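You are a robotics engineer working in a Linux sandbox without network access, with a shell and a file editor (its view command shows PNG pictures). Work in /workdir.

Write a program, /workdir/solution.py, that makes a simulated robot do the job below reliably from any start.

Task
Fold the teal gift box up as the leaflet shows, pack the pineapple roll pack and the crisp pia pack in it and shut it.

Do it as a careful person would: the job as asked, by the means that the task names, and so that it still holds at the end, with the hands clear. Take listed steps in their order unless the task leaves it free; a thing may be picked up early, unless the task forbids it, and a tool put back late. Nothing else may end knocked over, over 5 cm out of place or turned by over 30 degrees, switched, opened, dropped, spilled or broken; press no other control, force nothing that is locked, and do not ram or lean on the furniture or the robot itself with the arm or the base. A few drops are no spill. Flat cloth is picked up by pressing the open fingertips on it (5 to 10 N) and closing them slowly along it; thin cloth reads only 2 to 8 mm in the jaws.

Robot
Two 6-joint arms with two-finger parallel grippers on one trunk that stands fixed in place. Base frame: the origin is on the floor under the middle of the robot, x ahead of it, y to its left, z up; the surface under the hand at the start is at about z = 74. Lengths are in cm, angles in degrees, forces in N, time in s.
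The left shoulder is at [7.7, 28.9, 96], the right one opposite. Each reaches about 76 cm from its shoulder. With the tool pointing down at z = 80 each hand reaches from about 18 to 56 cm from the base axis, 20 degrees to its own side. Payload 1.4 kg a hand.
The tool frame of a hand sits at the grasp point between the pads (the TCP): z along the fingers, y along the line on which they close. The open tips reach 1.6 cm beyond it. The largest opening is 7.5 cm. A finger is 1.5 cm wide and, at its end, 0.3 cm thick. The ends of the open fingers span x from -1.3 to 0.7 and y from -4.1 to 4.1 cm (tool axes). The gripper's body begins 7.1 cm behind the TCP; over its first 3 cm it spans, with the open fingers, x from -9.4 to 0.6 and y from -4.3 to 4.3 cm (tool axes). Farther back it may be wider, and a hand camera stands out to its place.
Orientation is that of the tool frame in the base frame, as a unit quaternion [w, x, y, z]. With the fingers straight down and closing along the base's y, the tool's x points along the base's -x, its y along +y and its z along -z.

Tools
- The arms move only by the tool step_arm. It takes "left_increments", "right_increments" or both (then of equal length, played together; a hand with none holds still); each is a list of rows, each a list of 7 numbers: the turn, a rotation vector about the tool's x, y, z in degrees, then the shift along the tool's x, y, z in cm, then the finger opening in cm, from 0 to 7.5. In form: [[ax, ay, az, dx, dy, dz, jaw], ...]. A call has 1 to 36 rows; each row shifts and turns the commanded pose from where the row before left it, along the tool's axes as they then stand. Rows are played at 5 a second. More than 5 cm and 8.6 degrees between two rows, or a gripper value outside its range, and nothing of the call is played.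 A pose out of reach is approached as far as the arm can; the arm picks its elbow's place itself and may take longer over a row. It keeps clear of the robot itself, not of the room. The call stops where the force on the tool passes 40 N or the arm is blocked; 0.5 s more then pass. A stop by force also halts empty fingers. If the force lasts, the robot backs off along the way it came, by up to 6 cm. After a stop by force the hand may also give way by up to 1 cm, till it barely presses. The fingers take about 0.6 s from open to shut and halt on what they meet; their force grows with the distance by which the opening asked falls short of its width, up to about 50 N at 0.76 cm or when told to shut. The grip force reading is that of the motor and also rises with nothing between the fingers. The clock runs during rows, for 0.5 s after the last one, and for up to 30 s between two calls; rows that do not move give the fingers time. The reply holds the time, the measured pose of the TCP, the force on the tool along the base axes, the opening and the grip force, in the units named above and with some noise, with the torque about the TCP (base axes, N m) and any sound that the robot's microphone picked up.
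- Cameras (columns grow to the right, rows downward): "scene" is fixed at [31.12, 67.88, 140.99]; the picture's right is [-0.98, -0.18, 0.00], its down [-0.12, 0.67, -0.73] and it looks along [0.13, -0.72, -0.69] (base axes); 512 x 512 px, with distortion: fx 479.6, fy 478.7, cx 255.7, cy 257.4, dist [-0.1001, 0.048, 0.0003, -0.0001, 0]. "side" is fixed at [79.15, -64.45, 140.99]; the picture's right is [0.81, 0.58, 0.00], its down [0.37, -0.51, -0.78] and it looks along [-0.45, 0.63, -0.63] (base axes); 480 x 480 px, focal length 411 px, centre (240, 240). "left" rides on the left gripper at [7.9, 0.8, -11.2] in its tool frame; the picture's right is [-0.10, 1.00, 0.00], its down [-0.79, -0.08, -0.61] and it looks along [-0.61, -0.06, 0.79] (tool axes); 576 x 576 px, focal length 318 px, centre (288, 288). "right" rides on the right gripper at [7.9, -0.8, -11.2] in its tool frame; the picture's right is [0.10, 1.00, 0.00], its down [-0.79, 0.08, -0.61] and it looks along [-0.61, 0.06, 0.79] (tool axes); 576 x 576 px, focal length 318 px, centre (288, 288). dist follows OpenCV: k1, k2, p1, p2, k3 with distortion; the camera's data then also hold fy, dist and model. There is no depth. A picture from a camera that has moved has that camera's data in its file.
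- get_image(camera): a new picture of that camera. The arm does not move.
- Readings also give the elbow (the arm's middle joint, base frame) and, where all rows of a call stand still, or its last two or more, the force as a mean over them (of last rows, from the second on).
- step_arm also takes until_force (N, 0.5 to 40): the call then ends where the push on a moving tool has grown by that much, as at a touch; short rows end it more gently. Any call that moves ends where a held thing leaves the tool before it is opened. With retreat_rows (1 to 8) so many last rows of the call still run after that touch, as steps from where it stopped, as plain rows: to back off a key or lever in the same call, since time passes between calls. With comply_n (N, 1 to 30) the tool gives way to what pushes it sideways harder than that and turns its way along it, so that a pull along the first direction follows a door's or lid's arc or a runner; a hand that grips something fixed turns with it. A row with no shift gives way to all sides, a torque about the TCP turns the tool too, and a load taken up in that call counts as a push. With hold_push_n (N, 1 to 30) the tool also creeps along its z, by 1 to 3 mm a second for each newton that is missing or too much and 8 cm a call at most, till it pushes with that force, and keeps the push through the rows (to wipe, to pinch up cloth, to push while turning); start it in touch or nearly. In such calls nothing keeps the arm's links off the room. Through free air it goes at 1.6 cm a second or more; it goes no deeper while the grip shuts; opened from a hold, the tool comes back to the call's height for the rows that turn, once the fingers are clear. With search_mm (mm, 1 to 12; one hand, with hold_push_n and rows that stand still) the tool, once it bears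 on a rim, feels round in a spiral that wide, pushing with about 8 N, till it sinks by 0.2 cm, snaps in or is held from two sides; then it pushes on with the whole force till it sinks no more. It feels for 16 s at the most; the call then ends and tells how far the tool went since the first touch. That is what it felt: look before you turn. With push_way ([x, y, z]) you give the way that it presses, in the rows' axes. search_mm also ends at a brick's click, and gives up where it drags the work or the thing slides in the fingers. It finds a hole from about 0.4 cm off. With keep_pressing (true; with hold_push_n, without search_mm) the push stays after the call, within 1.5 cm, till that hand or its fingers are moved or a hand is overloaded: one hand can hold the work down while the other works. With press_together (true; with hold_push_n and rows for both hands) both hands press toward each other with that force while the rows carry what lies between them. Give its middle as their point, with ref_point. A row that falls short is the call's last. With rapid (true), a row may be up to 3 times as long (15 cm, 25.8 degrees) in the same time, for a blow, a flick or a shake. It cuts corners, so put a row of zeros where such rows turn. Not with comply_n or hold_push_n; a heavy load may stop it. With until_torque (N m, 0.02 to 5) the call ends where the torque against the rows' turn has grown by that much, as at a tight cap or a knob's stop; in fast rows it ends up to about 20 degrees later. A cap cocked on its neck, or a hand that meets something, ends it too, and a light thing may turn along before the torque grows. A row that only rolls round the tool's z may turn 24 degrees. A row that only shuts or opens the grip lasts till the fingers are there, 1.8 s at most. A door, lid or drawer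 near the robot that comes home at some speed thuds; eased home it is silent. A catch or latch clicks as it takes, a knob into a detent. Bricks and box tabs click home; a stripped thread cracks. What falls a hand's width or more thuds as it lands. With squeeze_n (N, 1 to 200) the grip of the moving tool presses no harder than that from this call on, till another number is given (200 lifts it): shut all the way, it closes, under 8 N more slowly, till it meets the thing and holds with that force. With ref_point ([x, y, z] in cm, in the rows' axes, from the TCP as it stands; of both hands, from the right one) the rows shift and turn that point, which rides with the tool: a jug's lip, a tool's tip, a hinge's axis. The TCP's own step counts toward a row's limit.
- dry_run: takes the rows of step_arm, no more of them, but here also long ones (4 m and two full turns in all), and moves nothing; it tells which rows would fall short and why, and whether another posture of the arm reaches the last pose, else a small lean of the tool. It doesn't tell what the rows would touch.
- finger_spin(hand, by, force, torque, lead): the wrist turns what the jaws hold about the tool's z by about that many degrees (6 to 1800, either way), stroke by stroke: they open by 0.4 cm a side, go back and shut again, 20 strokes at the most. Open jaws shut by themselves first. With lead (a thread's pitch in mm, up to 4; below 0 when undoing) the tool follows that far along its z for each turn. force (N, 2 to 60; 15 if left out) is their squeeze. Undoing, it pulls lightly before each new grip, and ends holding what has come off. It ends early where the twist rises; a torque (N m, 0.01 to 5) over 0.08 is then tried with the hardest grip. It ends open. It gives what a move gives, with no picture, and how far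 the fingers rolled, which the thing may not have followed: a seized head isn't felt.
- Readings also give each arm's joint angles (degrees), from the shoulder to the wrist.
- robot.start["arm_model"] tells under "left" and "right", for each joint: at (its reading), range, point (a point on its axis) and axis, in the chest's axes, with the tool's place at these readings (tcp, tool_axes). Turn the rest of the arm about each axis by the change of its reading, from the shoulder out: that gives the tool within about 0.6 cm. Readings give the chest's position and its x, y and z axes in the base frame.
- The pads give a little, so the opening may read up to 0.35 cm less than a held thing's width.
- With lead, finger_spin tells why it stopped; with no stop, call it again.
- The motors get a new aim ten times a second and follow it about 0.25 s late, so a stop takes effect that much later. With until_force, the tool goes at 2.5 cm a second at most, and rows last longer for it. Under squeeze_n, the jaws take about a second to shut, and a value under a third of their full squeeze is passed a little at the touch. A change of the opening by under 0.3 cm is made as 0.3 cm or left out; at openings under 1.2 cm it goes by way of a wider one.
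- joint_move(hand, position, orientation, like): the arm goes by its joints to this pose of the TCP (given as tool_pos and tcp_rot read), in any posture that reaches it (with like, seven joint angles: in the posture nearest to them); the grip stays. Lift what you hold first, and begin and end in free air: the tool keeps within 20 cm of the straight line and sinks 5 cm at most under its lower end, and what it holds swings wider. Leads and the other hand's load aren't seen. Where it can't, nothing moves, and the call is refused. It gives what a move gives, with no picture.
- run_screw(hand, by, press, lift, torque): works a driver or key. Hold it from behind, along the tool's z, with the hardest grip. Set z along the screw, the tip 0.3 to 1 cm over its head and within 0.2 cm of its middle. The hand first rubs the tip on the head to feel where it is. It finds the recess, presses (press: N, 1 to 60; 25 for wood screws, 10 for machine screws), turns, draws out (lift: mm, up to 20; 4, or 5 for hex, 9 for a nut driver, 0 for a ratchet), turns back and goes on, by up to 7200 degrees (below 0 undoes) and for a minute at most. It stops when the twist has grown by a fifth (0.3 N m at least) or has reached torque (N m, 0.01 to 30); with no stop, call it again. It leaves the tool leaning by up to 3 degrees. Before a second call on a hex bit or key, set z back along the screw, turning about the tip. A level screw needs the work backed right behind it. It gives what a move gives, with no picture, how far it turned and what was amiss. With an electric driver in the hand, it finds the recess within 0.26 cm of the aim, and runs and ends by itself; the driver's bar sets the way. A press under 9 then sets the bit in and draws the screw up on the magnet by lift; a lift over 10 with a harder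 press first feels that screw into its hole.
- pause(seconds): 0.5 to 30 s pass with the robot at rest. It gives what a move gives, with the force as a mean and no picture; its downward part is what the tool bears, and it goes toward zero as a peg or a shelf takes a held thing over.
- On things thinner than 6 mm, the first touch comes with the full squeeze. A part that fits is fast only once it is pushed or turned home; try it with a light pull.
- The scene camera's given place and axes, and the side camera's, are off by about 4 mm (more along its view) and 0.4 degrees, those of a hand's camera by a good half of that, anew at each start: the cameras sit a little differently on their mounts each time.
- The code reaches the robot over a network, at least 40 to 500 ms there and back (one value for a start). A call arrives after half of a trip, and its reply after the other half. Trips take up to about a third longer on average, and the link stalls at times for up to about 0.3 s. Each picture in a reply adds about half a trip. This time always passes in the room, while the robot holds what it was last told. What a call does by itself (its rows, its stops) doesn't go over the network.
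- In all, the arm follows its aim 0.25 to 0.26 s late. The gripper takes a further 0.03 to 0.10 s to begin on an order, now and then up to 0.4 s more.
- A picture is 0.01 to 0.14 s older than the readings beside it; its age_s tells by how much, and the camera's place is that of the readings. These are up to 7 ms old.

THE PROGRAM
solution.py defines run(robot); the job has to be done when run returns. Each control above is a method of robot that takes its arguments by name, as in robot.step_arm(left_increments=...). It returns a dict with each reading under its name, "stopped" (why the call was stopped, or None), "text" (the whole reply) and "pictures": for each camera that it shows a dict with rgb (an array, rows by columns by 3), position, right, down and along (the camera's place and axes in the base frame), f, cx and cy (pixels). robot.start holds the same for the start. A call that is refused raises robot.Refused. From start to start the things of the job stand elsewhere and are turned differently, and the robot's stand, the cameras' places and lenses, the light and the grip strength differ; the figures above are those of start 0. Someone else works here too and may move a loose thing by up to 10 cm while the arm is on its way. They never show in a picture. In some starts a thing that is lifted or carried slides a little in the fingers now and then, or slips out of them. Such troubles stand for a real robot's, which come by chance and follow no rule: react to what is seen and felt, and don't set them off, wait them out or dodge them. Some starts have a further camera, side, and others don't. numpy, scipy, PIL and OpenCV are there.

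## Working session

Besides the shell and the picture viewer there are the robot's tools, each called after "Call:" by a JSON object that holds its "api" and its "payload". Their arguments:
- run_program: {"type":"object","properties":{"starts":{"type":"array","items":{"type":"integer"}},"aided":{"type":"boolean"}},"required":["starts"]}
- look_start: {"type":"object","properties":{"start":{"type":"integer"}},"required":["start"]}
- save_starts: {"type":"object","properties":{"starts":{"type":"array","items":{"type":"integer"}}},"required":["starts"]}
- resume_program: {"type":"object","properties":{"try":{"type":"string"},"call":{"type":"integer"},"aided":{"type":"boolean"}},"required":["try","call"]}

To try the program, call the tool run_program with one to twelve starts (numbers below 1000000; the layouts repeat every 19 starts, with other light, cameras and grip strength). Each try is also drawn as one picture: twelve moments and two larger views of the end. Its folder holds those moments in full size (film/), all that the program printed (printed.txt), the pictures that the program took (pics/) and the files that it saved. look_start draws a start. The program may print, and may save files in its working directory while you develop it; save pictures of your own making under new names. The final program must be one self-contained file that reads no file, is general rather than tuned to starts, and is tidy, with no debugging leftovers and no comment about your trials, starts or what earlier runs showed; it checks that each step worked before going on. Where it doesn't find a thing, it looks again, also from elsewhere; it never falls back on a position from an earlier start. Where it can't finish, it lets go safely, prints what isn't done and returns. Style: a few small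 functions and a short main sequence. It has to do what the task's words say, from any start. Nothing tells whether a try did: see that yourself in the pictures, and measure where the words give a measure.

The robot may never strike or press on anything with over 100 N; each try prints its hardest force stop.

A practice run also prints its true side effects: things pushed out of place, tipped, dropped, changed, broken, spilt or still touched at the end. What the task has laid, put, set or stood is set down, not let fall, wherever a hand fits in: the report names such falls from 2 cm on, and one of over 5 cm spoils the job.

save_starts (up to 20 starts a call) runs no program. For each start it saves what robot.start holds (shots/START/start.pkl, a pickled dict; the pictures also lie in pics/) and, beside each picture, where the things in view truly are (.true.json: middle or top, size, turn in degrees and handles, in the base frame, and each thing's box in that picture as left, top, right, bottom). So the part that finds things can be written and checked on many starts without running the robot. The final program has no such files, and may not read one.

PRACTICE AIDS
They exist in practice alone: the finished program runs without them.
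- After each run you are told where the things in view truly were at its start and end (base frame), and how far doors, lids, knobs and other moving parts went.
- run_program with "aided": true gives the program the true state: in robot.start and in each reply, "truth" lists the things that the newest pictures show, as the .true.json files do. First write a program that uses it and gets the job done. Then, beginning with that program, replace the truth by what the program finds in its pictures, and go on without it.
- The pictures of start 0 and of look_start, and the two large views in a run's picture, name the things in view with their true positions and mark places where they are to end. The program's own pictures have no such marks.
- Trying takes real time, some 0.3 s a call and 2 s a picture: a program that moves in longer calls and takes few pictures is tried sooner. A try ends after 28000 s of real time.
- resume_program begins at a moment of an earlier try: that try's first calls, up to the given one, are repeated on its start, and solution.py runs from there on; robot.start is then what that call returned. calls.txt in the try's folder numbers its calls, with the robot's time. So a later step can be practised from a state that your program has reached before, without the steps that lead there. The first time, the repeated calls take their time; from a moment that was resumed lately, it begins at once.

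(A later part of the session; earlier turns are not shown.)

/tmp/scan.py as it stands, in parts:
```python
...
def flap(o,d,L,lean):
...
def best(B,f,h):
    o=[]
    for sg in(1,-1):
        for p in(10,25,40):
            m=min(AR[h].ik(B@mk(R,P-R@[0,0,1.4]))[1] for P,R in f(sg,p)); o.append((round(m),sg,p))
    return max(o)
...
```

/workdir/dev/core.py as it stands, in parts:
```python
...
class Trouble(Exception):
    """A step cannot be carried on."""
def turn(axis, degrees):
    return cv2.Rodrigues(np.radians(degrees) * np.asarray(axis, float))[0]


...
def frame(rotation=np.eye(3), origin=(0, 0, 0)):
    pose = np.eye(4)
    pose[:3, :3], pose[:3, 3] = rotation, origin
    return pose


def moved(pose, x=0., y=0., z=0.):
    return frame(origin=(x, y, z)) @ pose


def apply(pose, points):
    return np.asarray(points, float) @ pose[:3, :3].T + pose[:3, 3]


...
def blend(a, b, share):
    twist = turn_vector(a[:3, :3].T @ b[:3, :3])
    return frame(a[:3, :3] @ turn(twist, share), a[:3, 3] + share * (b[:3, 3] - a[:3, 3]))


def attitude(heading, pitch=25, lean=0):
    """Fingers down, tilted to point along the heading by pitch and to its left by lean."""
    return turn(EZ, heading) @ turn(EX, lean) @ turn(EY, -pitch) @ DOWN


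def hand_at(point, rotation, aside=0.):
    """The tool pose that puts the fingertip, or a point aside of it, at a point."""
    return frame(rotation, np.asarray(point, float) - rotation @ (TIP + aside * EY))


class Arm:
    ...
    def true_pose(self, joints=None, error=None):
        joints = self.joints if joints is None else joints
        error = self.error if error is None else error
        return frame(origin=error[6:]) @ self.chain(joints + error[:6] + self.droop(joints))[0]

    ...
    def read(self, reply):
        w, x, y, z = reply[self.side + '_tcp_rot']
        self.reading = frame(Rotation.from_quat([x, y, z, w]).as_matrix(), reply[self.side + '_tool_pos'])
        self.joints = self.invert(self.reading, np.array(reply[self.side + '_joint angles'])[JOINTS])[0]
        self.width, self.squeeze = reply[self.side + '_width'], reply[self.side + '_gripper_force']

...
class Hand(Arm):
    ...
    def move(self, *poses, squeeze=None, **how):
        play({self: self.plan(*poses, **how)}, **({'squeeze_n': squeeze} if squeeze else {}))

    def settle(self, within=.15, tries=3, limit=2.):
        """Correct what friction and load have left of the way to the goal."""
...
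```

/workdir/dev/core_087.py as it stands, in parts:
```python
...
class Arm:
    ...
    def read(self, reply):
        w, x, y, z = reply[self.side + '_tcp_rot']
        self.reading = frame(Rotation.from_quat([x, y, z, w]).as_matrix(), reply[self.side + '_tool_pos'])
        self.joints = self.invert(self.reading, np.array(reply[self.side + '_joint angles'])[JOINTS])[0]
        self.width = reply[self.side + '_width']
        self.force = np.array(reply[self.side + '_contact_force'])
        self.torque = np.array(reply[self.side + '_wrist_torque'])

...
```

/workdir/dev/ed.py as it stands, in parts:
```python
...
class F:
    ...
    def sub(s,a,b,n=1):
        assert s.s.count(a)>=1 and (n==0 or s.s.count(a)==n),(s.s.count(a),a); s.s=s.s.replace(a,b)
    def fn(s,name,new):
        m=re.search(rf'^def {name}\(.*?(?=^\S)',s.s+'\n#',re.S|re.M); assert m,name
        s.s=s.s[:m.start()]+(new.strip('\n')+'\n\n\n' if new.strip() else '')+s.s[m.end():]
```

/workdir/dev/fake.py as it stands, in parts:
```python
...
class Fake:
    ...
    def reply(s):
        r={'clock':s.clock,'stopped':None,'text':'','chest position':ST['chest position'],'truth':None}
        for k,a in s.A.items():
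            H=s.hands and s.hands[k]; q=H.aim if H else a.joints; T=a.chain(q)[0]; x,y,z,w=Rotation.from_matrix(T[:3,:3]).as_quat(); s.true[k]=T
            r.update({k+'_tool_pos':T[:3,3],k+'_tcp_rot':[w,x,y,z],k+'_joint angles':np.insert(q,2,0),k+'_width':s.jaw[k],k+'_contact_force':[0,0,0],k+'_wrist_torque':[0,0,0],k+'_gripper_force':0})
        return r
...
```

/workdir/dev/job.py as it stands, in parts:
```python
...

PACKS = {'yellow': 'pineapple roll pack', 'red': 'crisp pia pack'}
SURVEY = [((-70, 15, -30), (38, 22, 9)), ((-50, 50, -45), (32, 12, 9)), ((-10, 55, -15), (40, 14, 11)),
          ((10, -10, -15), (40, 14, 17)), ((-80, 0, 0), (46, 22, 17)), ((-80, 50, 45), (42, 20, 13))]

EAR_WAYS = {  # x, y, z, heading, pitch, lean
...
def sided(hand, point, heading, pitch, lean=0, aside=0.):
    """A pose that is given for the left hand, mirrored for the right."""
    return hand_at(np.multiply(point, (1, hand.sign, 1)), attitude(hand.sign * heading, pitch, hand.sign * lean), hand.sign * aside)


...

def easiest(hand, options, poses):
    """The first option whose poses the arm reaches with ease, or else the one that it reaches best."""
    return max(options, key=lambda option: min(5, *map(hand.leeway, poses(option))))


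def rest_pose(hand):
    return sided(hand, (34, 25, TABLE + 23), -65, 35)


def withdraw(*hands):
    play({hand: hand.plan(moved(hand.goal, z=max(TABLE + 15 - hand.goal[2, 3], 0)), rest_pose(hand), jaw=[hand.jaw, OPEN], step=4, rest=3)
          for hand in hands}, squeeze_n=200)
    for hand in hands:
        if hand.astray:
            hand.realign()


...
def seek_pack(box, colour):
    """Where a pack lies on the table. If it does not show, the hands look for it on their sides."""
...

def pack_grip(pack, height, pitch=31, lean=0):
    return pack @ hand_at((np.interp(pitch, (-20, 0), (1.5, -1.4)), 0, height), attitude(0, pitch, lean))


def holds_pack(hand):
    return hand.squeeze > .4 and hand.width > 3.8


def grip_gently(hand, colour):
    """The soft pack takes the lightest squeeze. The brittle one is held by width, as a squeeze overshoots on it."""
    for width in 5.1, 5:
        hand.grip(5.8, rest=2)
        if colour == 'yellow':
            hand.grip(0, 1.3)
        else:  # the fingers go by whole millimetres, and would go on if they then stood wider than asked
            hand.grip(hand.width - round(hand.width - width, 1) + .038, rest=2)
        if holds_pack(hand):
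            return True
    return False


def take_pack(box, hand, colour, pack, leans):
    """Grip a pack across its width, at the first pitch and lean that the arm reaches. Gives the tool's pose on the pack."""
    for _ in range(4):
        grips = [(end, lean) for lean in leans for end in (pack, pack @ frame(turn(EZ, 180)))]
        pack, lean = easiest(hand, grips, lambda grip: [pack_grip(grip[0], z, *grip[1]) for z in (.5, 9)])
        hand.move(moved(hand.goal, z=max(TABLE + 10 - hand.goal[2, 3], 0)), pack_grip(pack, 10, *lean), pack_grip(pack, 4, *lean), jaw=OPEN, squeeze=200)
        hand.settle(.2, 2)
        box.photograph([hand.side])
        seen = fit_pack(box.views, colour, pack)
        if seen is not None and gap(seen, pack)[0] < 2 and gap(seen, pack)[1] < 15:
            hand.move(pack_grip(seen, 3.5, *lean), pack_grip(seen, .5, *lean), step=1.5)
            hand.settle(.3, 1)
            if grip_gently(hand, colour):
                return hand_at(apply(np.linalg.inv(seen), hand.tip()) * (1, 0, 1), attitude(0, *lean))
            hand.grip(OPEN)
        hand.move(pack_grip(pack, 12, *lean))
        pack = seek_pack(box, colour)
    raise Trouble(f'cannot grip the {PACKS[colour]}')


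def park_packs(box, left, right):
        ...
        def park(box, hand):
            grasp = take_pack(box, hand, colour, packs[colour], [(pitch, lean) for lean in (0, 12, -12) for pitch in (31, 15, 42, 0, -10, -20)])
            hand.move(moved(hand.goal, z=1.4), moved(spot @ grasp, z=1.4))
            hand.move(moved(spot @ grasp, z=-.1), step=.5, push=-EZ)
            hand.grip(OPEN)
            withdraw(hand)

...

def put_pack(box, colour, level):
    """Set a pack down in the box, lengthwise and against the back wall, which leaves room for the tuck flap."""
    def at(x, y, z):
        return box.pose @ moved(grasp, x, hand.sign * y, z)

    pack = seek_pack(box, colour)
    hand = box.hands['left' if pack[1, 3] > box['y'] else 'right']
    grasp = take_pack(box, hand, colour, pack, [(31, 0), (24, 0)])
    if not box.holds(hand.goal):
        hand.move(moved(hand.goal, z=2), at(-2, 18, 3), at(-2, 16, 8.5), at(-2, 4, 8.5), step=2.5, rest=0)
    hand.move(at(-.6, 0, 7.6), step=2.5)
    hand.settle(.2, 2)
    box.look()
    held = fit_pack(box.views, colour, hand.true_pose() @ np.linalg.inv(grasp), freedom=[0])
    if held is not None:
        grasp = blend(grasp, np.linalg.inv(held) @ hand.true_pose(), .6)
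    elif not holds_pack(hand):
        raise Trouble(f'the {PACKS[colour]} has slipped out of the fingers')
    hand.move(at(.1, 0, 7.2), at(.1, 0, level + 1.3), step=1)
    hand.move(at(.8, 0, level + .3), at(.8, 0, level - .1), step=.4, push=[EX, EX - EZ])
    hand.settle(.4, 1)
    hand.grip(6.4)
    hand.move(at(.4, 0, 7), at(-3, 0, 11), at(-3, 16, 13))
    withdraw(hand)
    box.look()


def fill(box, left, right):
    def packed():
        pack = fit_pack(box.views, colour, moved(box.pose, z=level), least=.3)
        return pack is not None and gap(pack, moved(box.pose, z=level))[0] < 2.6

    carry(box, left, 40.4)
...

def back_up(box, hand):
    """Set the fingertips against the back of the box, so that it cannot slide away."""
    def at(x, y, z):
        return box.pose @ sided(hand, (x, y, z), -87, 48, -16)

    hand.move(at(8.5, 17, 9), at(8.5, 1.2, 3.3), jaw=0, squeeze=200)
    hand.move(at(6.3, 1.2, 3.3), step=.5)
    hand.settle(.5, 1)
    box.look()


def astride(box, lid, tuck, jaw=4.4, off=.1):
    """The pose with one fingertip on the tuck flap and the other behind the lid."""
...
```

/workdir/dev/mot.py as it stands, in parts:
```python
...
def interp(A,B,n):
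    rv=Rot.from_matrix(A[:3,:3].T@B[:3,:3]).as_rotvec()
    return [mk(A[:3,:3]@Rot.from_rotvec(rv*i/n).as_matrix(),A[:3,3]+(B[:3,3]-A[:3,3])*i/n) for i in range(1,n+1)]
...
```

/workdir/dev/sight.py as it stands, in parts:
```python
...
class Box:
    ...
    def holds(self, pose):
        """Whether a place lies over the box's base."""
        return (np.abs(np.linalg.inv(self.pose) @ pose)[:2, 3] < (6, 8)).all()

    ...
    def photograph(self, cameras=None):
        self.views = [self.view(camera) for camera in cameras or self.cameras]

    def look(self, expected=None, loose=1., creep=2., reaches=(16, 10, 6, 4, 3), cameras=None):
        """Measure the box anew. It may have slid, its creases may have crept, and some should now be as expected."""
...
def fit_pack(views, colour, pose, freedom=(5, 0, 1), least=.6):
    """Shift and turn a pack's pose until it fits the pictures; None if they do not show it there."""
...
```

```bash
cd /workdir; cat solution.py | tail -60; cat dev/hz.py; cat dev/fk.py; cat dev/ed.py; cat dev/harness; sed -n '/^def fit_pack/,$p' dev/sight.py
```

```text
import numpy as np
def run(robot):
    S=dict(t=0)
    def g(js,s=200):
        r=robot.step_arm(left_increments=[[0,0,0,0,0,0,j] for j in js],squeeze_n=s); dt=r['clock']-S['t']; S['t']=r['clock']; S['w']=r['left_width']; S['f']=r['left_gripper_force']
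        return ('!' if r['stopped'] else '')+(f'[{dt:.1f}]' if dt>1.6 else '')+(f"F{r['left_gripper_force']:.0f}" if r['left_gripper_force']>3.5 else '')
    F=[];G=[]
    for k in range(60):
        g(2*[6+k%7*.03]); b=g(2*[5.13]); w0=S['w']
        a=g(2*[w0-.22]); F.append(S['f']); print(f"{100*(w0-5):.0f}{b},{100*(S['w']-4):.0f}{a}",end=' ')
    print(np.reshape(F,(6,10)).mean(1).round(1),np.min(F),np.std(F))
"""dev harness: logs every call and look, saves states for resuming"""
import sys,glob,pickle,os,traceback,time; sys.path.insert(0,'/workdir/dev')
import job
from job import *
np.set_printoptions(precision=2,suppress=True,linewidth=220)
SHORT={'front':'F','back':'B','left front ear':'LFe','right front ear':'RFe','left back ear':'LBe','right back ear':'RBe','left outer':'LO','left top':'LT','left inner':'LI','right outer':'RO','right top':'RT','right inner':'RI','lid':'lid','left wing':'LW','right wing':'RW','tuck':'tk'}
def short(n):
    n=n[14:].replace('wall top','top').replace(' wall','').replace('lid wing','wing').replace(' flap',''); return SHORT.get(n)
def caller():
    S=[f for f in traceback.extract_stack() if f.filename.endswith(('job.py','solution.py')) and f.name not in('run','insist','<lambda>','<dictcomp>','<genexpr>')]
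    return '>'.join(f.name for f in S[-2:])+(f':{S[-1].lineno}' if S else '')
class Spy:
    def __init__(s,robot): s._r=robot; s.start=robot.start; s.Refused=robot.Refused; s.n=0; s.box=None; s.ang={}; s.shown={}; s.tb=None; s.packs={}; s.out=open('log.txt','a'); s.clock=0; s.take(robot.start)
    def take(s,r):
        for t in r.get('truth') or []:
            n=t['name']
            if n=='teal gift box': s.tb=np.array([*t['centre'][:2],(t['yaw']+270)%360-180,t['tilt']]); s.fresh=True
            elif 'pack' in n: s.packs[n[:5]]=np.array([*t['centre'],t['yaw'],t['tilt']])
            elif short(n): s.ang[short(n)]=t['now']
    def log(s,*a): print(*a,file=s.out,flush=True)
    def __getattr__(s,n):
        f=getattr(s._r,n)
        def g(**k):
            s.n+=1
            try: r=f(**k)
            except s.Refused as e: s.log(f'! #{s.n} REFUSED {caller()} {str(e)[:300]}'); s.n-=1; raise
            s.take(r); s.clock=r.get('clock',s.clock)
            if n=='step_arm':
                o=[]
                for side,H in s.box.hands.items():
                    H.read(r)
                    if side+'_increments' in k: pickle.dump((s.n,side,caller(),H.aim,H.joints,H.drag,H.trim,H.push,np.array(k[side+'_increments'])),open('kin.pkl','ab'))
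                    if side+'_increments' in k: o.append(f"{side[0].upper()} at {apply(np.linalg.inv(s.box.pose),H.tip()).round(1)} err {(H.tip()-apply(H.goal,TIP)).round(1)} w {H.width:.2f}/{H.squeeze:.0f} F {np.round(r[side+'_contact_force'])} gap {gap(H.sent,H.reading)[0]:.1f}")
                s.log(f'  {s.n} {s.clock} {caller()}',*o,*[l for l in r['text'].split('\n') if l.startswith('heard')])
                if r['stopped'] or 'short' in r['text']: s.log(f'! #{s.n} {caller()}',r['stopped'],[l[:300] for l in r['text'].split('\n') if 'short' in l])
                if DEEP and any(d in caller() for d in DEEP): s.peek()
            return r
        return g
    def peek(s):
        s.ang={}; s.get_image(camera='side' if 'side' in s.box.cameras else 'scene'); s.log('      true',s.tb,' '.join(f'{k}={s.ang[k]:.0f}' for k in SHORT.values() if k in s.ang and abs(s.ang[k]-s.shown.get(k,0))>1)); s.shown.update({k:v for k,v in s.ang.items() if abs(v-s.shown.get(k,0))>1})
DEEP=()
def dump(box):
    keep=box.robot,box.views; box.views=[]
    for o in (box,*box.hands.values()): o.robot=None
    b=pickle.dumps(box); box.views=keep[1]
    for o in (box,*box.hands.values()): o.robot=keep[0]
    return b
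_look=Box.look
def look(box,*a,**k):
    s=box.robot; s.ang={}; s.fresh=False; pickle.dump((dump(box),a,{n:(list(v) if n=='cameras' else v) for n,v in k.items()}),open(f'pre{s.n+1}.pkl','wb')); n=s.n+1; _look(box,*a,**k)
    ev=np.hstack([v.covered(box.rims(box.state)) for v in box.views]); F=box.folds; o=[]
    for name,sh in SHORT.items():
        t=s.ang.get(sh)
        if name in box.fixed and abs((t or F[name])-F[name])<4: continue
        if abs(F[name])>3.5 or abs(t or 0)>3.5: o.append(f"{sh}={F[name]:.0f}"+('?' if box.spread(name)>5 else '')+('' if t is None else f'/{t:.0f}' if abs(t-F[name])>2.5 else '.'))
    s.log(f"#{n} {caller()} {box.state[:3].round(1)} d{(box.state[:3]-s.tb[:3]).round(1) if s.fresh else ''}"+(f' tilt {s.tb[3]}' if s.fresh and s.tb[3]>1 else '')+f" q{ev.sum()/(abs(ev).sum()+1e-9):.2f}",*o)
Box.look=look
def wrap(name):
    f=getattr(job,name)
    def g(views,colour,*a,**k):
        p=f(views,colour,*a,**k); s=SPY[0]
        s.log(f'#{s.n} {caller()} {name} {colour}',None if p is None else np.r_[p[:3,3],np.degrees(np.arctan2(p[1,0],p[0,0]))].round(1),'true',s.packs.get('pinea' if colour=='yellow' else 'crisp')); return p
    setattr(job,name,g)
wrap('find_pack'); wrap('fit_pack'); SPY=[None]
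def drive(robot,steps=None,parent=None,first=None,deep=(),at=None):
    """parent: run number; resumes at the step named first"""
    global DEEP; DEEP=deep
    s=SPY[0]=Spy(robot); steps=steps or [f for f,_ in job.STEPS]; start=os.getcwd().split('_')[-1]
    if parent:
        d=f'/workdir/runs/{parent}_{start}/'
        s.n,b=(at-1,pickle.load(open(d+f'pre{at}.pkl','rb'))[0]) if at else pickle.load(open(d+f'at_{first}.pkl','rb')); box=pickle.loads(b)
        for o in (box,*box.hands.values()): o.robot=s
        L,R=box.hands.values(); L.other,R.other=R,L
        for H in L,R: H.__dict__.setdefault('levelled',0.); H.clicks=0; H.astray=False
        box.__dict__.setdefault('fixed',set()); box.__dict__.setdefault('filled',False)
        names=[f.__name__ for f in steps]; steps=steps[names.index(first) if first in names else 0:]
    else: L=Hand(s,'left'); box=Box(s,[L,L.other])
    s.box=box
    for f in steps:
        pickle.dump((s.n,dump(box)),open(f'at_{f.__name__}.pkl','wb')); s.log(f'== {f.__name__} after call {s.n} t={s.clock}')
        try: f(box,*box.hands.values())
        except Trouble as e: print('STOP in',f.__name__,str(e)[:200]); s.log('== STOP',e); return
    pickle.dump((s.n,dump(box)),open('at_end.pkl','wb')); s.log(f'== end after call {s.n} t={s.clock}')
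"""dev/py dev/fk.py [layouts]: runs job.STEPS on a kinematic stand-in with random arm errors"""
import sys,pickle,glob,json,traceback
from geo import between
import job,sight
from job import *
np.set_printoptions(precision=1,suppress=True,linewidth=220)
def caller(): return next((f'{f.name}:{f.lineno}' for f in traceback.extract_stack()[::-1] if f.filename.endswith('job.py') and not f.name.startswith('<')),'')
class Fake:
    Refused=RuntimeError
    def __init__(s,n,seed):
        s.start=pickle.load(open(f'/workdir/shots/{n}/start.pkl','rb')); s.T={t['name']:t for f in glob.glob(f'/workdir/shots/{n}/pics/*.true.json') for t in json.load(open(f))['things']}
        L=Hand(s,'left'); s.H=dict(left=L,right=L.other); s.cmd={k:H.sent for k,H in s.H.items()}; s.q={k:H.joints for k,H in s.H.items()}; s.w={}; s.clock=0; rng=np.random.default_rng(seed); s.held=None; s.squeeze=200
        s.packs={c:place(*s.T[m]['centre'][:2],s.T[m]['yaw']) for c,m in PACKS.items()}
        for H in s.H.values():
            e=np.r_[np.clip(rng.normal(size=6),-2,2)*[.7,.2,.4,3.2,1.6,2],0,0,0]; H.error=e; e[6:]=H.reading[:3,3]-H.true_pose()[:3,3]+rng.normal(size=3)*.3; H.rebase()
    def warn(s,k,v): s.w.setdefault(caller()+' '+k,round(float(v),1))
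    def pause(s,seconds): s.clock+=seconds
    def step_arm(s,**kw):
        r={'stopped':None,'text':'heard: click, click'}; s.squeeze=kw.get('squeeze_n',s.squeeze); N=0
        for k,H in s.H.items():
            rows=kw.get(k+'_increments',[]); N=max(N,len(rows))
            for i,row in enumerate(rows):
                assert 0<=row[6]<=7.5
                s.cmd[k]=s.cmd[k]@frame(turn(row[:3],1),row[3:6]); s.q[k],m=H.invert(s.cmd[k],s.q[k]); cam=apply(s.cmd[k],(7.9,0,-11.2)); j5=H.chain(s.q[k])[2][3]
                if s.q[k][4]<9 or s.q[k][4]>171: s.warn(k[0]+' SING',s.q[k][4])
                if m>1: s.warn(k[0]+' MISS J%d'%(np.minimum(s.q[k]-H.low,H.high-s.q[k]).argmin()+1),m)
                if cam[0]<19 and cam[2]<88 and abs(cam[1])<45: s.warn(k[0]+' CAM',cam[0])
                if j5[0]<19.5 and j5[1]*H.sign<33: s.warn(k[0]+' WRIST',j5[0])
            if rows and (gap(H.true_pose(H.aim),H.goal)[0]>.25 or gap(H.true_pose(H.aim),H.goal)[1]>5) and 'survey' not in caller(): s.warn(k[0]+' off %.1f'%gap(H.true_pose(H.aim),H.goal)[0],gap(H.true_pose(H.aim),H.goal)[1])
            if rows and H.true_pose(H.aim)[2,3]<90 and apply(H.true_pose(H.aim),(8.7,0,-12.2))[2]<75.5: s.warn(k[0]+' camlow',apply(H.true_pose(H.aim),(8.7,0,-12.2))[2]-74)
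            T=H.chain(H.aim)[0]; x,y,z,w=Rotation.from_matrix(T[:3,:3]).as_quat(); width=H.jaw
            if H.jaw<5.2:
                near=[c for c,p in s.packs.items() if s.held==(k,c) or np.linalg.norm(p[:3,3]-H.true_pose(H.aim)[:3,3])<3.5]; width=max(.2,H.jaw) if s.squeeze>9 else 6
                if near and (H.jaw>3 or s.squeeze<2): s.held=k,near[0]; width=5; s.packs[near[0]]=place(*apply(H.true_pose(H.aim),TIP)[:2]+(1.4,0),0)
            elif s.held and s.held[0]==k: s.held=None
            r.update({k+'_tool_pos':T[:3,3],k+'_tcp_rot':[w,x,y,z],k+'_joint angles':np.insert(H.aim,2,0),k+'_width':width,k+'_gripper_force':3})
        L,R=s.H.values()
        if gap(L.goal,R.goal)[0]<22:
            d=between(L.goal,L.jaw,R.goal,R.jaw)
            if d<2: s.warn('hands',d)
        s.clock+=.2*N+.8; return r
def look(box,expected=None,**k):
    box.robot.clock+=2
    for n,v in (expected or {}).items(): box.doubt(n,1,26 if n=='front' and v<26 else 100 if (n,v)==('tuck',90) else v)
Box.measure=lambda *a:None; Box.best_cover=lambda b,**k:(0,{n:b[n] for n in k}); Hand.level=lambda *a:None; Box.look=look; Box.photograph=lambda *a:None; Box.fits=lambda b:True; Box.search=lambda *a:None; Box.calibrate_hands=lambda *a,**k:None
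def insist(box,task,done,action,*hands,tries=4):
    for _ in range(2):
        if done(): return
        action(box,*hands)
    if not done(): print('  not done:',task)
job.insist=insist
def one(n,seed):
    F=Fake(n,seed); box=Box(F,F.H.values()); t=F.T['teal gift box']; job.find_pack=lambda v,c,*a,**k:F.packs[c]; job.fit_pack=lambda v,c,p,*a,**k:p; job.finger_mount=lambda v,m:m
    def search(*a): box.state[:3]=*t['centre'][:2],t['yaw']+90
    box.search=search; box.view=lambda *a:type('V',(),{'camera':''})
    for f,_ in job.STEPS:
        try: f(box,*F.H.values())
        except Trouble as e: print('  STOP',[f'{t.name}:{t.lineno}' for t in traceback.extract_tb(e.__traceback__) if t.filename.endswith('job.py')][-1],e); break
    print(n,f't={F.clock:.0f}','dq4',[round(float(H.error[3])) for H in F.H.values()],F.w,flush=True)
if __name__=='__main__':
    from multiprocessing import Pool
    Pool(2).starmap(one,[(n%19,n) for n in (map(int,sys.argv[1:]) if len(sys.argv)>1 else range(19))])
import re
class F:
    def __init__(s,n): s.p=f'/workdir/dev/{n}.py'; s.s=open(s.p).read()
    def __enter__(s): return s
    def __exit__(s,e,*a):
        if not e: open(s.p,'w').write(s.s)
    def sub(s,a,b,n=1):
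        assert s.s.count(a)>=1 and (n==0 or s.s.count(a)==n),(s.s.count(a),a); s.s=s.s.replace(a,b)
    def fn(s,name,new):
        m=re.search(rf'^def {name}\(.*?(?=^\S)',s.s+'\n#',re.S|re.M); assert m,name
        s.s=s.s[:m.start()]+(new.strip('\n')+'\n\n\n' if new.strip() else '')+s.s[m.end():]
#!/bin/bash
# usage: dev/harness "args to hz.drive after robot"
cat > /workdir/solution.py <<EOT
import sys; sys.path.insert(0,'/workdir/dev')
import hz
from job import *
def run(robot): hz.drive(robot${1:+,$1})
EOT
cat /workdir/solution.py
def fit_pack(views, colour, pose, freedom=(5, 0, 1), least=.6):
    """Shift and turn a pack's pose until it fits the pictures; None if they do not show it there."""
    evidences = [pack_evidence(view, colour) for view in views]
    for step in 2, 1, .6, .3, .15, .07:
        for unit in np.diag([.5, .5, .5, 5, 5, 12])[list(freedom)]:
            trials = [pose @ twist(count * step * unit) for count in (0, -1, 1, -2, 2, -3, 3)]
            pose = max(trials, key=lambda trial: pack_cover(views, evidences, trial).sum())
    covered = pack_cover(views, evidences, pose)
    return pose if covered.sum() > max(least * np.abs(covered).sum(), 6) else None


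def find_pack(views, colour):
    """The pose of a pack that lies somewhere on the table, or None."""
    grid = np.mgrid[14:72:1., -62:63:1., TABLE + 1:TABLE + 2].transpose(1, 2, 3, 0)[:, :, 0]
    votes = sum(sample(np.maximum(pack_evidence(view, colour), -.3), view.project(grid)[0]) for view in views)
    x, y, _ = grid.reshape(-1, 3)[cv2.GaussianBlur(votes, (0, 0), 2).argmax()]
    return fit_pack(views, colour, place(x, y, 0), least=.45)
```

```bash
cd /workdir; cp dev/job.py dev/job_135.py; cat > /tmp/e.py <<'EOF'
import sys; sys.path.insert(0,'/workdir/dev')
from ed import *
with F('job') as f:
    f.sub("""PACKS = {'yellow': 'pineapple roll pack', 'red': 'crisp pia pack'}
""","""PACKS = {'yellow': 'pineapple roll pack', 'red': 'crisp pia pack'}
SNUG = {'yellow': 5.14, 'red': 5.38}
PACK_GRIPS = [(along, pitch, lean) for lean in (0, 5, -5) for along in (0, 2.5, -2.5, 5, -5) for pitch in (38, 25, 12, 0, -10, -20)]
""")
    f.fn('easiest','''
def easiest(hand, options, poses):
    """The first option whose poses the arm reaches with ease, or else the one that it reaches best."""
    leeways = []
    for option in options:
        leeways.append(min(map(hand.leeway, poses(option))))
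        if leeways[-1] >= 5:
            break
    return options[np.argmax(leeways)]
''')
    f.fn('pack_grip','''
def pack_grip(pack, above, along, pitch, lean):
    """The tool pose that takes a pack across its width, at a distance along it from its middle."""
    x = np.clip(along + np.interp(pitch, (-20, 38), (-1.2, -.1)), -3.5, 3.5)
    return pack @ hand_at((x, 0, above + .45 + .015 * max(-pitch, 0) + .065 * abs(lean)), attitude(0, pitch, lean))
''')
    f.fn('holds_pack','')
    f.fn('grip_gently','''
def grip_gently(hand, colour):
    """Even the lightest squeeze spoils a pack. So the fingers close till they are snug, and then by their smallest step."""
    for jaw in 6, SNUG[colour]:
        hand.grip(jaw, rest=2)
    hand.grip(hand.width - .22, rest=2)
''')
    f.fn('take_pack','''
def take_pack(box, hand, colour, pack, grips):
    """Take a pack with the first of these grips that the arm reaches. Gives the tool's pose on the pack."""
    for _ in range(4):
        options = [(end, grip) for grip in grips for end in (pack, pack @ frame(turn(EZ, 180)))]
        pack, grip = easiest(hand, options, lambda option: [pack_grip(option[0], z, *option[1]) for z in (0, 8.5)])
        hand.move(moved(hand.goal, z=max(TABLE + 10 - hand.goal[2, 3], 0)), pack_grip(pack, 9.5, *grip), pack_grip(pack, 3.5, *grip),
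                  jaw=OPEN, squeeze=200)
        hand.settle(.2, 2)
        box.photograph([hand.side])
        seen = fit_pack(box.views, colour, pack)
        if seen is not None and gap(seen, pack)[0] < 2 and gap(seen, pack)[1] < 15:
            hand.move(pack_grip(seen, 3, *grip), pack_grip(seen, 0, *grip), step=1.5)
            hand.settle(.3, 1)
            grip_gently(hand, colour)
            return hand_at(apply(np.linalg.inv(seen), hand.tip()) * (1, 0, 1), attitude(0, *grip[1:]))
        hand.move(pack_grip(pack, 11.5, *grip))
        pack = seek_pack(box, colour)
    raise Trouble(f'cannot grip the {PACKS[colour]}')
''')
    f.sub("packs[colour], [(pitch, lean) for lean in (0, 12, -12) for pitch in (31, 15, 42, 0, -10, -20)])","packs[colour], PACK_GRIPS)")
    f.fn('put_pack','''
def put_pack(box, colour, level):
    """Set a pack down in the box, lengthwise and against the back wall, which leaves room for the tuck flap."""
    def at(x, y, z):
        return box.pose @ moved(grasp, x, hand.sign * y, z)

    def seen_grasp():
        held = fit_pack(box.views, colour, hand.true_pose() @ np.linalg.inv(grasp), freedom=[0])
        if held is None:
            raise Trouble(f'the {PACKS[colour]} has slipped out of the fingers')
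        return np.linalg.inv(held) @ hand.true_pose()

    pack = seek_pack(box, colour)
    hand = box.hands['left' if pack[1, 3] > box['y'] else 'right']
    grasp = take_pack(box, hand, colour, pack, [(0, 38, 0), (0, 34, 0)])
    if not box.holds(hand.goal):
        hand.move(moved(hand.goal, z=1.5), at(-2, 20, 1.5), step=2.5, rest=2)
        box.photograph([hand.side])
        seen_grasp()
        hand.move(at(-2, 18, 3), at(-2, 16, 8.5), at(-2, 4, 8.5), step=2.5, rest=0)
    hand.move(at(-.6, 0, 7.6), step=2.5)
    hand.settle(.2, 2)
    box.look()
    grasp = blend(grasp, seen_grasp(), .6)
    hand.move(at(.1, 0, 7.2), at(.1, 0, level + 1.3), step=1)
    hand.move(at(.8, 0, level + .3), at(.8, 0, level - .1), step=.4, push=[EX, EX - EZ])
    hand.settle(.4, 1)
    hand.grip(6.4)
    hand.move(at(.4, 0, 7), at(-3, 0, 11), at(-3, 16, 13))
    withdraw(hand)
    box.look()
''')
    f.fn('back_up','''
def back_up(box, hand):
    """Set the fingertips against the back of the box, so that it cannot slide away."""
    def way(heading):
        return [box.pose @ sided(hand, point, heading, 48, -16) for point in ((6, 17, 9), (8.2, 11, 7), (8.2, 1.2, 3.3), (6.3, 1.2, 3.3))]

    *approach, touch = way(easiest(hand, (-87, -81, -75), way))
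    hand.move(*approach, jaw=0, squeeze=200)
    hand.move(touch, step=.5)
    hand.settle(.5, 1)
    box.look()
''')
EOF
python3 /tmp/e.py; grep -n "easiest\|\.squeeze" dev/job.py dev/sight.py; sed -i 's/(1.4,0),0)/(0.1,0),0)/; s/\[:3,3\])<3.5\]/[:3,3])<5.5]/' dev/fk.py; time dev/py dev/fk.py 18 15 10 3 11 4
```

```text
dev/job.py:44:def easiest(hand, options, poses):
dev/job.py:149:        pack, grip = easiest(hand, options, lambda option: [pack_grip(option[0], z, *option[1]) for z in (0, 8.5)])
dev/job.py:219:    pitch = easiest(hand, pitch + np.arange(0, 16, 5),
dev/job.py:620:    *approach, touch = way(easiest(hand, (-87, -81, -75), way))
15 t=884 dq4 [-2, 1] {'bend_tuck:602 r off 0.1': 8.5, 'catch_tuck:645 r off 0.1': 8.2, 'catch_tuck:646 r off 0.1': 8.2}
18 t=913 dq4 [-4, 2] {'bend_tuck:602 r off 0.1': 8.1, 'catch_tuck:645 r off 0.1': 7.7, 'catch_tuck:646 r off 0.1': 8.0}
10 t=883 dq4 [1, -1] {'bend_tuck:602 r off 0.1': 6.3, 'catch_tuck:645 r off 0.1': 5.9, 'catch_tuck:646 r off 0.1': 6.2}
3 t=880 dq4 [-2, -1] {'bend_tuck:602 r off 0.1': 7.0, 'catch_tuck:645 r off 0.1': 6.7, 'catch_tuck:646 r off 0.1': 6.9}
11 t=886 dq4 [-2, 2] {'bend_tuck:602 r off 0.1': 8.0, 'catch_tuck:645 r off 0.1': 7.7, 'catch_tuck:646 r off 0.1': 7.2}
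4 t=888 dq4 [2, 1] {'bend_tuck:602 r off 0.1': 8.7, 'catch_tuck:645 r off 0.1': 8.4, 'catch_tuck:646 r off 0.1': 8.0}
real	0m20.749s
user	0m38.718s
sys	0m0.142s
```

```bash
cd /workdir; cat > /tmp/e.py <<'EOF'
import sys; sys.path.insert(0,'/workdir/dev')
from ed import *
with F('core') as f:
    f.sub("self.width, self.squeeze = reply[self.side + '_width'], reply[self.side + '_gripper_force']","self.width = reply[self.side + '_width']")
with F('hz') as f:
    f.sub("{H.squeeze:.0f}","{r[side+'_gripper_force']:.1f}")
EOF
python3 /tmp/e.py; dev/harness "[survey,park_packs]"
```

```text
import sys; sys.path.insert(0,'/workdir/dev')
import hz
from job import *
def run(robot): hz.drive(robot,[survey,park_packs])
```

Call:
{"api": "run_program", "payload": {"starts": [56,18,37,6,47,55,15,10,11,4], "aided": true}}

```text
start 56: the program ran to its end; ended at 102 s after 82 calls; force stops 0; side effects: none; picture: runs/141_start56/film.png
truly, at the start (base frame, cm): teal gift box middle [28.0, 8.9, 74.1], turned -68.0 degrees; pineapple roll pack middle [30.9, 32.3, 74.9], turned 137.0 degrees; teal gift box inside top [28.4, 9.1, 74.3], turned -68.0 degrees; crisp pia pack middle [21.3, -30.7, 74.9], turned 106.0 degrees; teal gift box left back ear middle [32.1, 22.1, 74.1], turned to 0.0 degrees (shut 90.0, open 0.0); teal gift box left lid wing middle [40.9, 24.5, 74.1], turned to 0.0 degrees (shut 90.0, open 0.0); teal gift box left outer wall middle [23.6, 19.5, 74.1], turned to -0.0 degrees (shut 90.0, open 0.0); teal gift box left wall top middle [22.4, 22.6, 74.1], turned to 0.0 degrees (shut 90.0, open 0.0); teal gift box back wall middle [36.3, 12.4, 74.1], turned to -0.0 degrees (shut 90.0, open 0.0); teal gift box left inner wall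 middle [21.1, 25.7, 74.1], turned to 0.0 degrees (shut 90.0, open 0.0); teal gift box lid middle [44.4, 15.7, 74.1], turned to -0.0 degrees (shut 90.0, open 0.0); teal gift box right front ear middle [23.9, -4.2, 74.1], turned to -0.0 degrees (shut 90.0, open 0.0); teal gift box right wall top middle [33.6, -4.7, 74.1], turned to 0.0 degrees (shut 90.0, open 0.0); teal gift box right outer wall middle [32.4, -1.6, 74.1], turned to -0.0 degrees (shut 90.0, open 0.0); teal gift box right inner wall middle [34.9, -7.8, 74.1], turned to 0.0 degrees (shut 90.0, open 0.0); teal gift box left front ear middle [15.8, 15.4, 74.1], turned to -0.0 degrees (shut 90.0, open 0.0)
truly, at the end (base frame, cm): teal gift box middle [28.0, 8.9, 74.1], turned -68.0 degrees; pineapple roll pack middle [37.7, 39.8, 74.9], turned -180.0 degrees; teal gift box inside top [28.4, 9.1, 74.3], turned -68.0 degrees; crisp pia pack middle [38.2, -40.0, 74.9], turned 179.0 degrees; teal gift box left back ear middle [32.1, 22.1, 74.1], turned to 0.0 degrees (shut 90.0, open 0.0); teal gift box left lid wing middle [40.9, 24.5, 74.1], turned to 0.0 degrees (shut 90.0, open 0.0); teal gift box left wall top middle [22.4, 22.6, 74.1], turned to 0.0 degrees (shut 90.0, open 0.0); teal gift box left outer wall middle [23.6, 19.5, 74.1], turned to -0.0 degrees (shut 90.0, open 0.0); teal gift box left inner wall middle [21.1, 25.7, 74.1], turned to 0.0 degrees (shut 90.0, open 0.0); teal gift box back wall middle [36.3, 12.4, 74.1], turned to -0.0 degrees (shut 90.0, open 0.0); teal gift box lid middle [44.4, 15.7, 74.1], turned to -0.0 degrees (shut 90.0, open 0.0); teal gift box tuck flap middle [52.2, 18.9, 74.1], turned to -0.0 degrees (shut 90.0, open 0.0); teal gift box right inner wall middle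 [34.9, -7.8, 74.1], turned to 0.0 degrees (shut 90.0, open 0.0); teal gift box left front ear middle [15.8, 15.4, 74.1], turned to -0.0 degrees (shut 90.0, open 0.0); teal gift box right wall top middle [33.6, -4.7, 74.1], turned to 0.0 degrees (shut 90.0, open 0.0); teal gift box right lid wing middle [48.1, 7.0, 74.1], turned to 0.0 degrees (shut 90.0, open 0.0)
truly, parts that move: teal gift box left back ear turns from 90 (shut) to 0 (open) degrees: 0 at the start, 0 to 0 on the way, 0 at the end; teal gift box left lid wing turns from 90 (shut) to 0 (open) degrees: 0 at the start, 0 to 0 on the way, 0 at the end; teal gift box left outer wall turns from 90 (shut) to 0 (open) degrees: -0 at the start, -0 to -0 on the way, -0 at the end; teal gift box left wall top turns from 90 (shut) to 0 (open) degrees: 0 at the start, 0 to 0 on the way, 0 at the end; teal gift box back wall turns from 90 (shut) to 0 (open) degrees: -0 at the start, -0 to -0 on the way, -0 at the end; teal gift box left inner wall turns from 90 (shut) to 0 (open) degrees: 0 at the start, 0 to 0 on the way, 0 at the end; teal gift box lid turns from 90 (shut) to 0 (open) degrees: -0 at the start, -0 to -0 on the way, -0 at the end; teal gift box right front ear turns from 90 (shut) to 0 (open) degrees: -0 at the start, -0 to -0 on the way, -0 at the end

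start 18: the program ran to its end; ended at 117 s after 76 calls; force stops 0; side effects: none; picture: runs/141_start18/film.png
truly, at the start (base frame, cm): teal gift box middle [28.0, 8.9, 74.1], turned -68.0 degrees; pineapple roll pack middle [30.9, 32.3, 74.9], turned 137.0 degrees; teal gift box inside top [28.4, 9.1, 74.3], turned -68.0 degrees; crisp pia pack middle [21.3, -30.7, 74.9], turned 106.0 degrees; teal gift box left back ear middle [32.1, 22.1, 74.1], turned to 0.0 degrees (shut 90.0, open 0.0); teal gift box left lid wing middle [40.9, 24.5, 74.1], turned to 0.0 degrees (shut 90.0, open 0.0); teal gift box left outer wall middle [23.6, 19.5, 74.1], turned to -0.0 degrees (shut 90.0, open 0.0); teal gift box left wall top middle [22.4, 22.6, 74.1], turned to 0.0 degrees (shut 90.0, open 0.0); teal gift box left inner wall middle [21.1, 25.7, 74.1], turned to 0.0 degrees (shut 90.0, open 0.0); teal gift box back wall middle [36.3, 12.4, 74.1], turned to -0.0 degrees (shut 90.0, open 0.0); teal gift box lid middle [44.4, 15.7, 74.1], turned to -0.0 degrees (shut 90.0, open 0.0); teal gift box left front ear middle [15.8, 15.4, 74.1], turned to -0.0 degrees (shut 90.0, open 0.0); teal gift box tuck flap middle [52.2, 18.9, 74.1], turned to -0.0 degrees (shut 90.0, open 0.0); teal gift box front wall middle [19.8, 5.5, 74.1], turned to 0.0 degrees (shut 90.0, open 0.0); teal gift box right back ear middle [40.2, 2.5, 74.1], turned to 0.0 degrees (shut 90.0, open 0.0); teal gift box right lid wing middle [48.1, 7.0, 74.1], turned to 0.0 degrees (shut 90.0, open 0.0)
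truly, at the end (base frame, cm): teal gift box middle [28.0, 8.9, 74.1], turned -68.0 degrees; pineapple roll pack middle [37.6, 39.7, 74.9], turned -180.0 degrees; teal gift box inside top [28.4, 9.1, 74.3], turned -68.0 degrees; crisp pia pack middle [38.4, -40.1, 74.9], turned -180.0 degrees; teal gift box left back ear middle [32.1, 22.1, 74.1], turned to 0.0 degrees (shut 90.0, open 0.0); teal gift box left lid wing middle [40.9, 24.5, 74.1], turned to 0.0 degrees (shut 90.0, open 0.0); teal gift box left outer wall middle [23.6, 19.5, 74.1], turned to -0.0 degrees (shut 90.0, open 0.0); teal gift box left wall top middle [22.4, 22.6, 74.1], turned to 0.0 degrees (shut 90.0, open 0.0); teal gift box left inner wall middle [21.1, 25.7, 74.1], turned to 0.0 degrees (shut 90.0, open 0.0); teal gift box back wall middle [36.3, 12.4, 74.1], turned to -0.0 degrees (shut 90.0, open 0.0); teal gift box lid middle [44.4, 15.7, 74.1], turned to -0.0 degrees (shut 90.0, open 0.0); teal gift box right inner wall middle [34.9, -7.8, 74.1], turned to 0.0 degrees (shut 90.0, open 0.0); teal gift box tuck flap middle [52.2, 18.9, 74.1], turned to -0.0 degrees (shut 90.0, open 0.0); teal gift box left front ear middle [15.8, 15.4, 74.1], turned to -0.0 degrees (shut 90.0, open 0.0); teal gift box right wall top middle [33.6, -4.7, 74.1], turned to 0.0 degrees (shut 90.0, open 0.0); teal gift box right lid wing middle [48.1, 7.0, 74.1], turned to 0.0 degrees (shut 90.0, open 0.0)
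truly, parts that move: teal gift box left back ear turns from 90 (shut) to 0 (open) degrees: 0 at the start, 0 to 0 on the way, 0 at the end; teal gift box left lid wing turns from 90 (shut) to 0 (open) degrees: 0 at the start, 0 to 0 on the way, 0 at the end; teal gift box left outer wall turns from 90 (shut) to 0 (open) degrees: -0 at the start, -0 to -0 on the way, -0 at the end; teal gift box left wall top turns from 90 (shut) to 0 (open) degrees: 0 at the start, 0 to 0 on the way, 0 at the end; teal gift box left inner wall turns from 90 (shut) to 0 (open) degrees: 0 at the start, 0 to 0 on the way, 0 at the end; teal gift box back wall turns from 90 (shut) to 0 (open) degrees: -0 at the start, -0 to -0 on the way, -0 at the end; teal gift box lid turns from 90 (shut) to 0 (open) degrees: -0 at the start, -0 to -0 on the way, -0 at the end; teal gift box left front ear turns from 90 (shut) to 0 (open) degrees: -0 at the start, -0 to -0 on the way, -0 at the end

start 37: the program ran to its end; ended at 101 s after 85 calls; force stops 0; side effects: none; picture: runs/141_start37/film.png
truly, at the start (base frame, cm): teal gift box middle [28.0, 8.9, 74.1], turned -68.0 degrees; pineapple roll pack middle [30.9, 32.3, 74.9], turned 137.0 degrees; teal gift box inside top [28.4, 9.1, 74.3], turned -68.0 degrees; crisp pia pack middle [21.3, -30.7, 74.9], turned 106.0 degrees; teal gift box right front ear middle [23.9, -4.2, 74.1], turned to -0.0 degrees (shut 90.0, open 0.0); teal gift box right outer wall middle [32.4, -1.6, 74.1], turned to -0.0 degrees (shut 90.0, open 0.0); teal gift box right wall top middle [33.6, -4.7, 74.1], turned to 0.0 degrees (shut 90.0, open 0.0); teal gift box left back ear middle [32.1, 22.1, 74.1], turned to 0.0 degrees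 (shut 90.0, open 0.0); teal gift box right inner wall middle [34.9, -7.8, 74.1], turned to 0.0 degrees (shut 90.0, open 0.0); teal gift box left lid wing middle [40.9, 24.5, 74.1], turned to 0.0 degrees (shut 90.0, open 0.0); teal gift box left outer wall middle [23.6, 19.5, 74.1], turned to -0.0 degrees (shut 90.0, open 0.0); teal gift box left wall top middle [22.4, 22.6, 74.1], turned to 0.0 degrees (shut 90.0, open 0.0); teal gift box front wall middle [19.8, 5.5, 74.1], turned to 0.0 degrees (shut 90.0, open 0.0); teal gift box back wall middle [36.3, 12.4, 74.1], turned to -0.0 degrees (shut 90.0, open 0.0); teal gift box left inner wall middle [21.1, 25.7, 74.1], turned to 0.0 degrees (shut 90.0, open 0.0); teal gift box lid middle [44.4, 15.7, 74.1], turned to -0.0 degrees (shut 90.0, open 0.0)
truly, at the end (base frame, cm): teal gift box middle [28.0, 8.9, 74.1], turned -68.0 degrees; pineapple roll pack middle [38.0, 39.7, 74.9], turned -180.0 degrees; teal gift box inside top [28.4, 9.1, 74.3], turned -68.0 degrees; crisp pia pack middle [38.5, -39.9, 74.9], turned -180.0 degrees; teal gift box left lid wing middle [40.9, 24.5, 74.1], turned to 0.0 degrees (shut 90.0, open 0.0); teal gift box left back ear middle [32.1, 22.1, 74.1], turned to 0.0 degrees (shut 90.0, open 0.0); teal gift box left inner wall middle [21.1, 25.7, 74.1], turned to 0.0 degrees (shut 90.0, open 0.0); teal gift box left wall top middle [22.4, 22.6, 74.1], turned to 0.0 degrees (shut 90.0, open 0.0); teal gift box left outer wall middle [23.6, 19.5, 74.1], turned to -0.0 degrees (shut 90.0, open 0.0); teal gift box lid middle [44.4, 15.7, 74.1], turned to -0.0 degrees (shut 90.0, open 0.0); teal gift box back wall middle [36.3, 12.4, 74.1], turned to -0.0 degrees (shut 90.0, open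 0.0); teal gift box tuck flap middle [52.2, 18.9, 74.1], turned to -0.0 degrees (shut 90.0, open 0.0); teal gift box right inner wall middle [34.9, -7.8, 74.1], turned to 0.0 degrees (shut 90.0, open 0.0); teal gift box left front ear middle [15.8, 15.4, 74.1], turned to -0.0 degrees (shut 90.0, open 0.0); teal gift box right wall top middle [33.6, -4.7, 74.1], turned to 0.0 degrees (shut 90.0, open 0.0); teal gift box right lid wing middle [48.1, 7.0, 74.1], turned to 0.0 degrees (shut 90.0, open 0.0)
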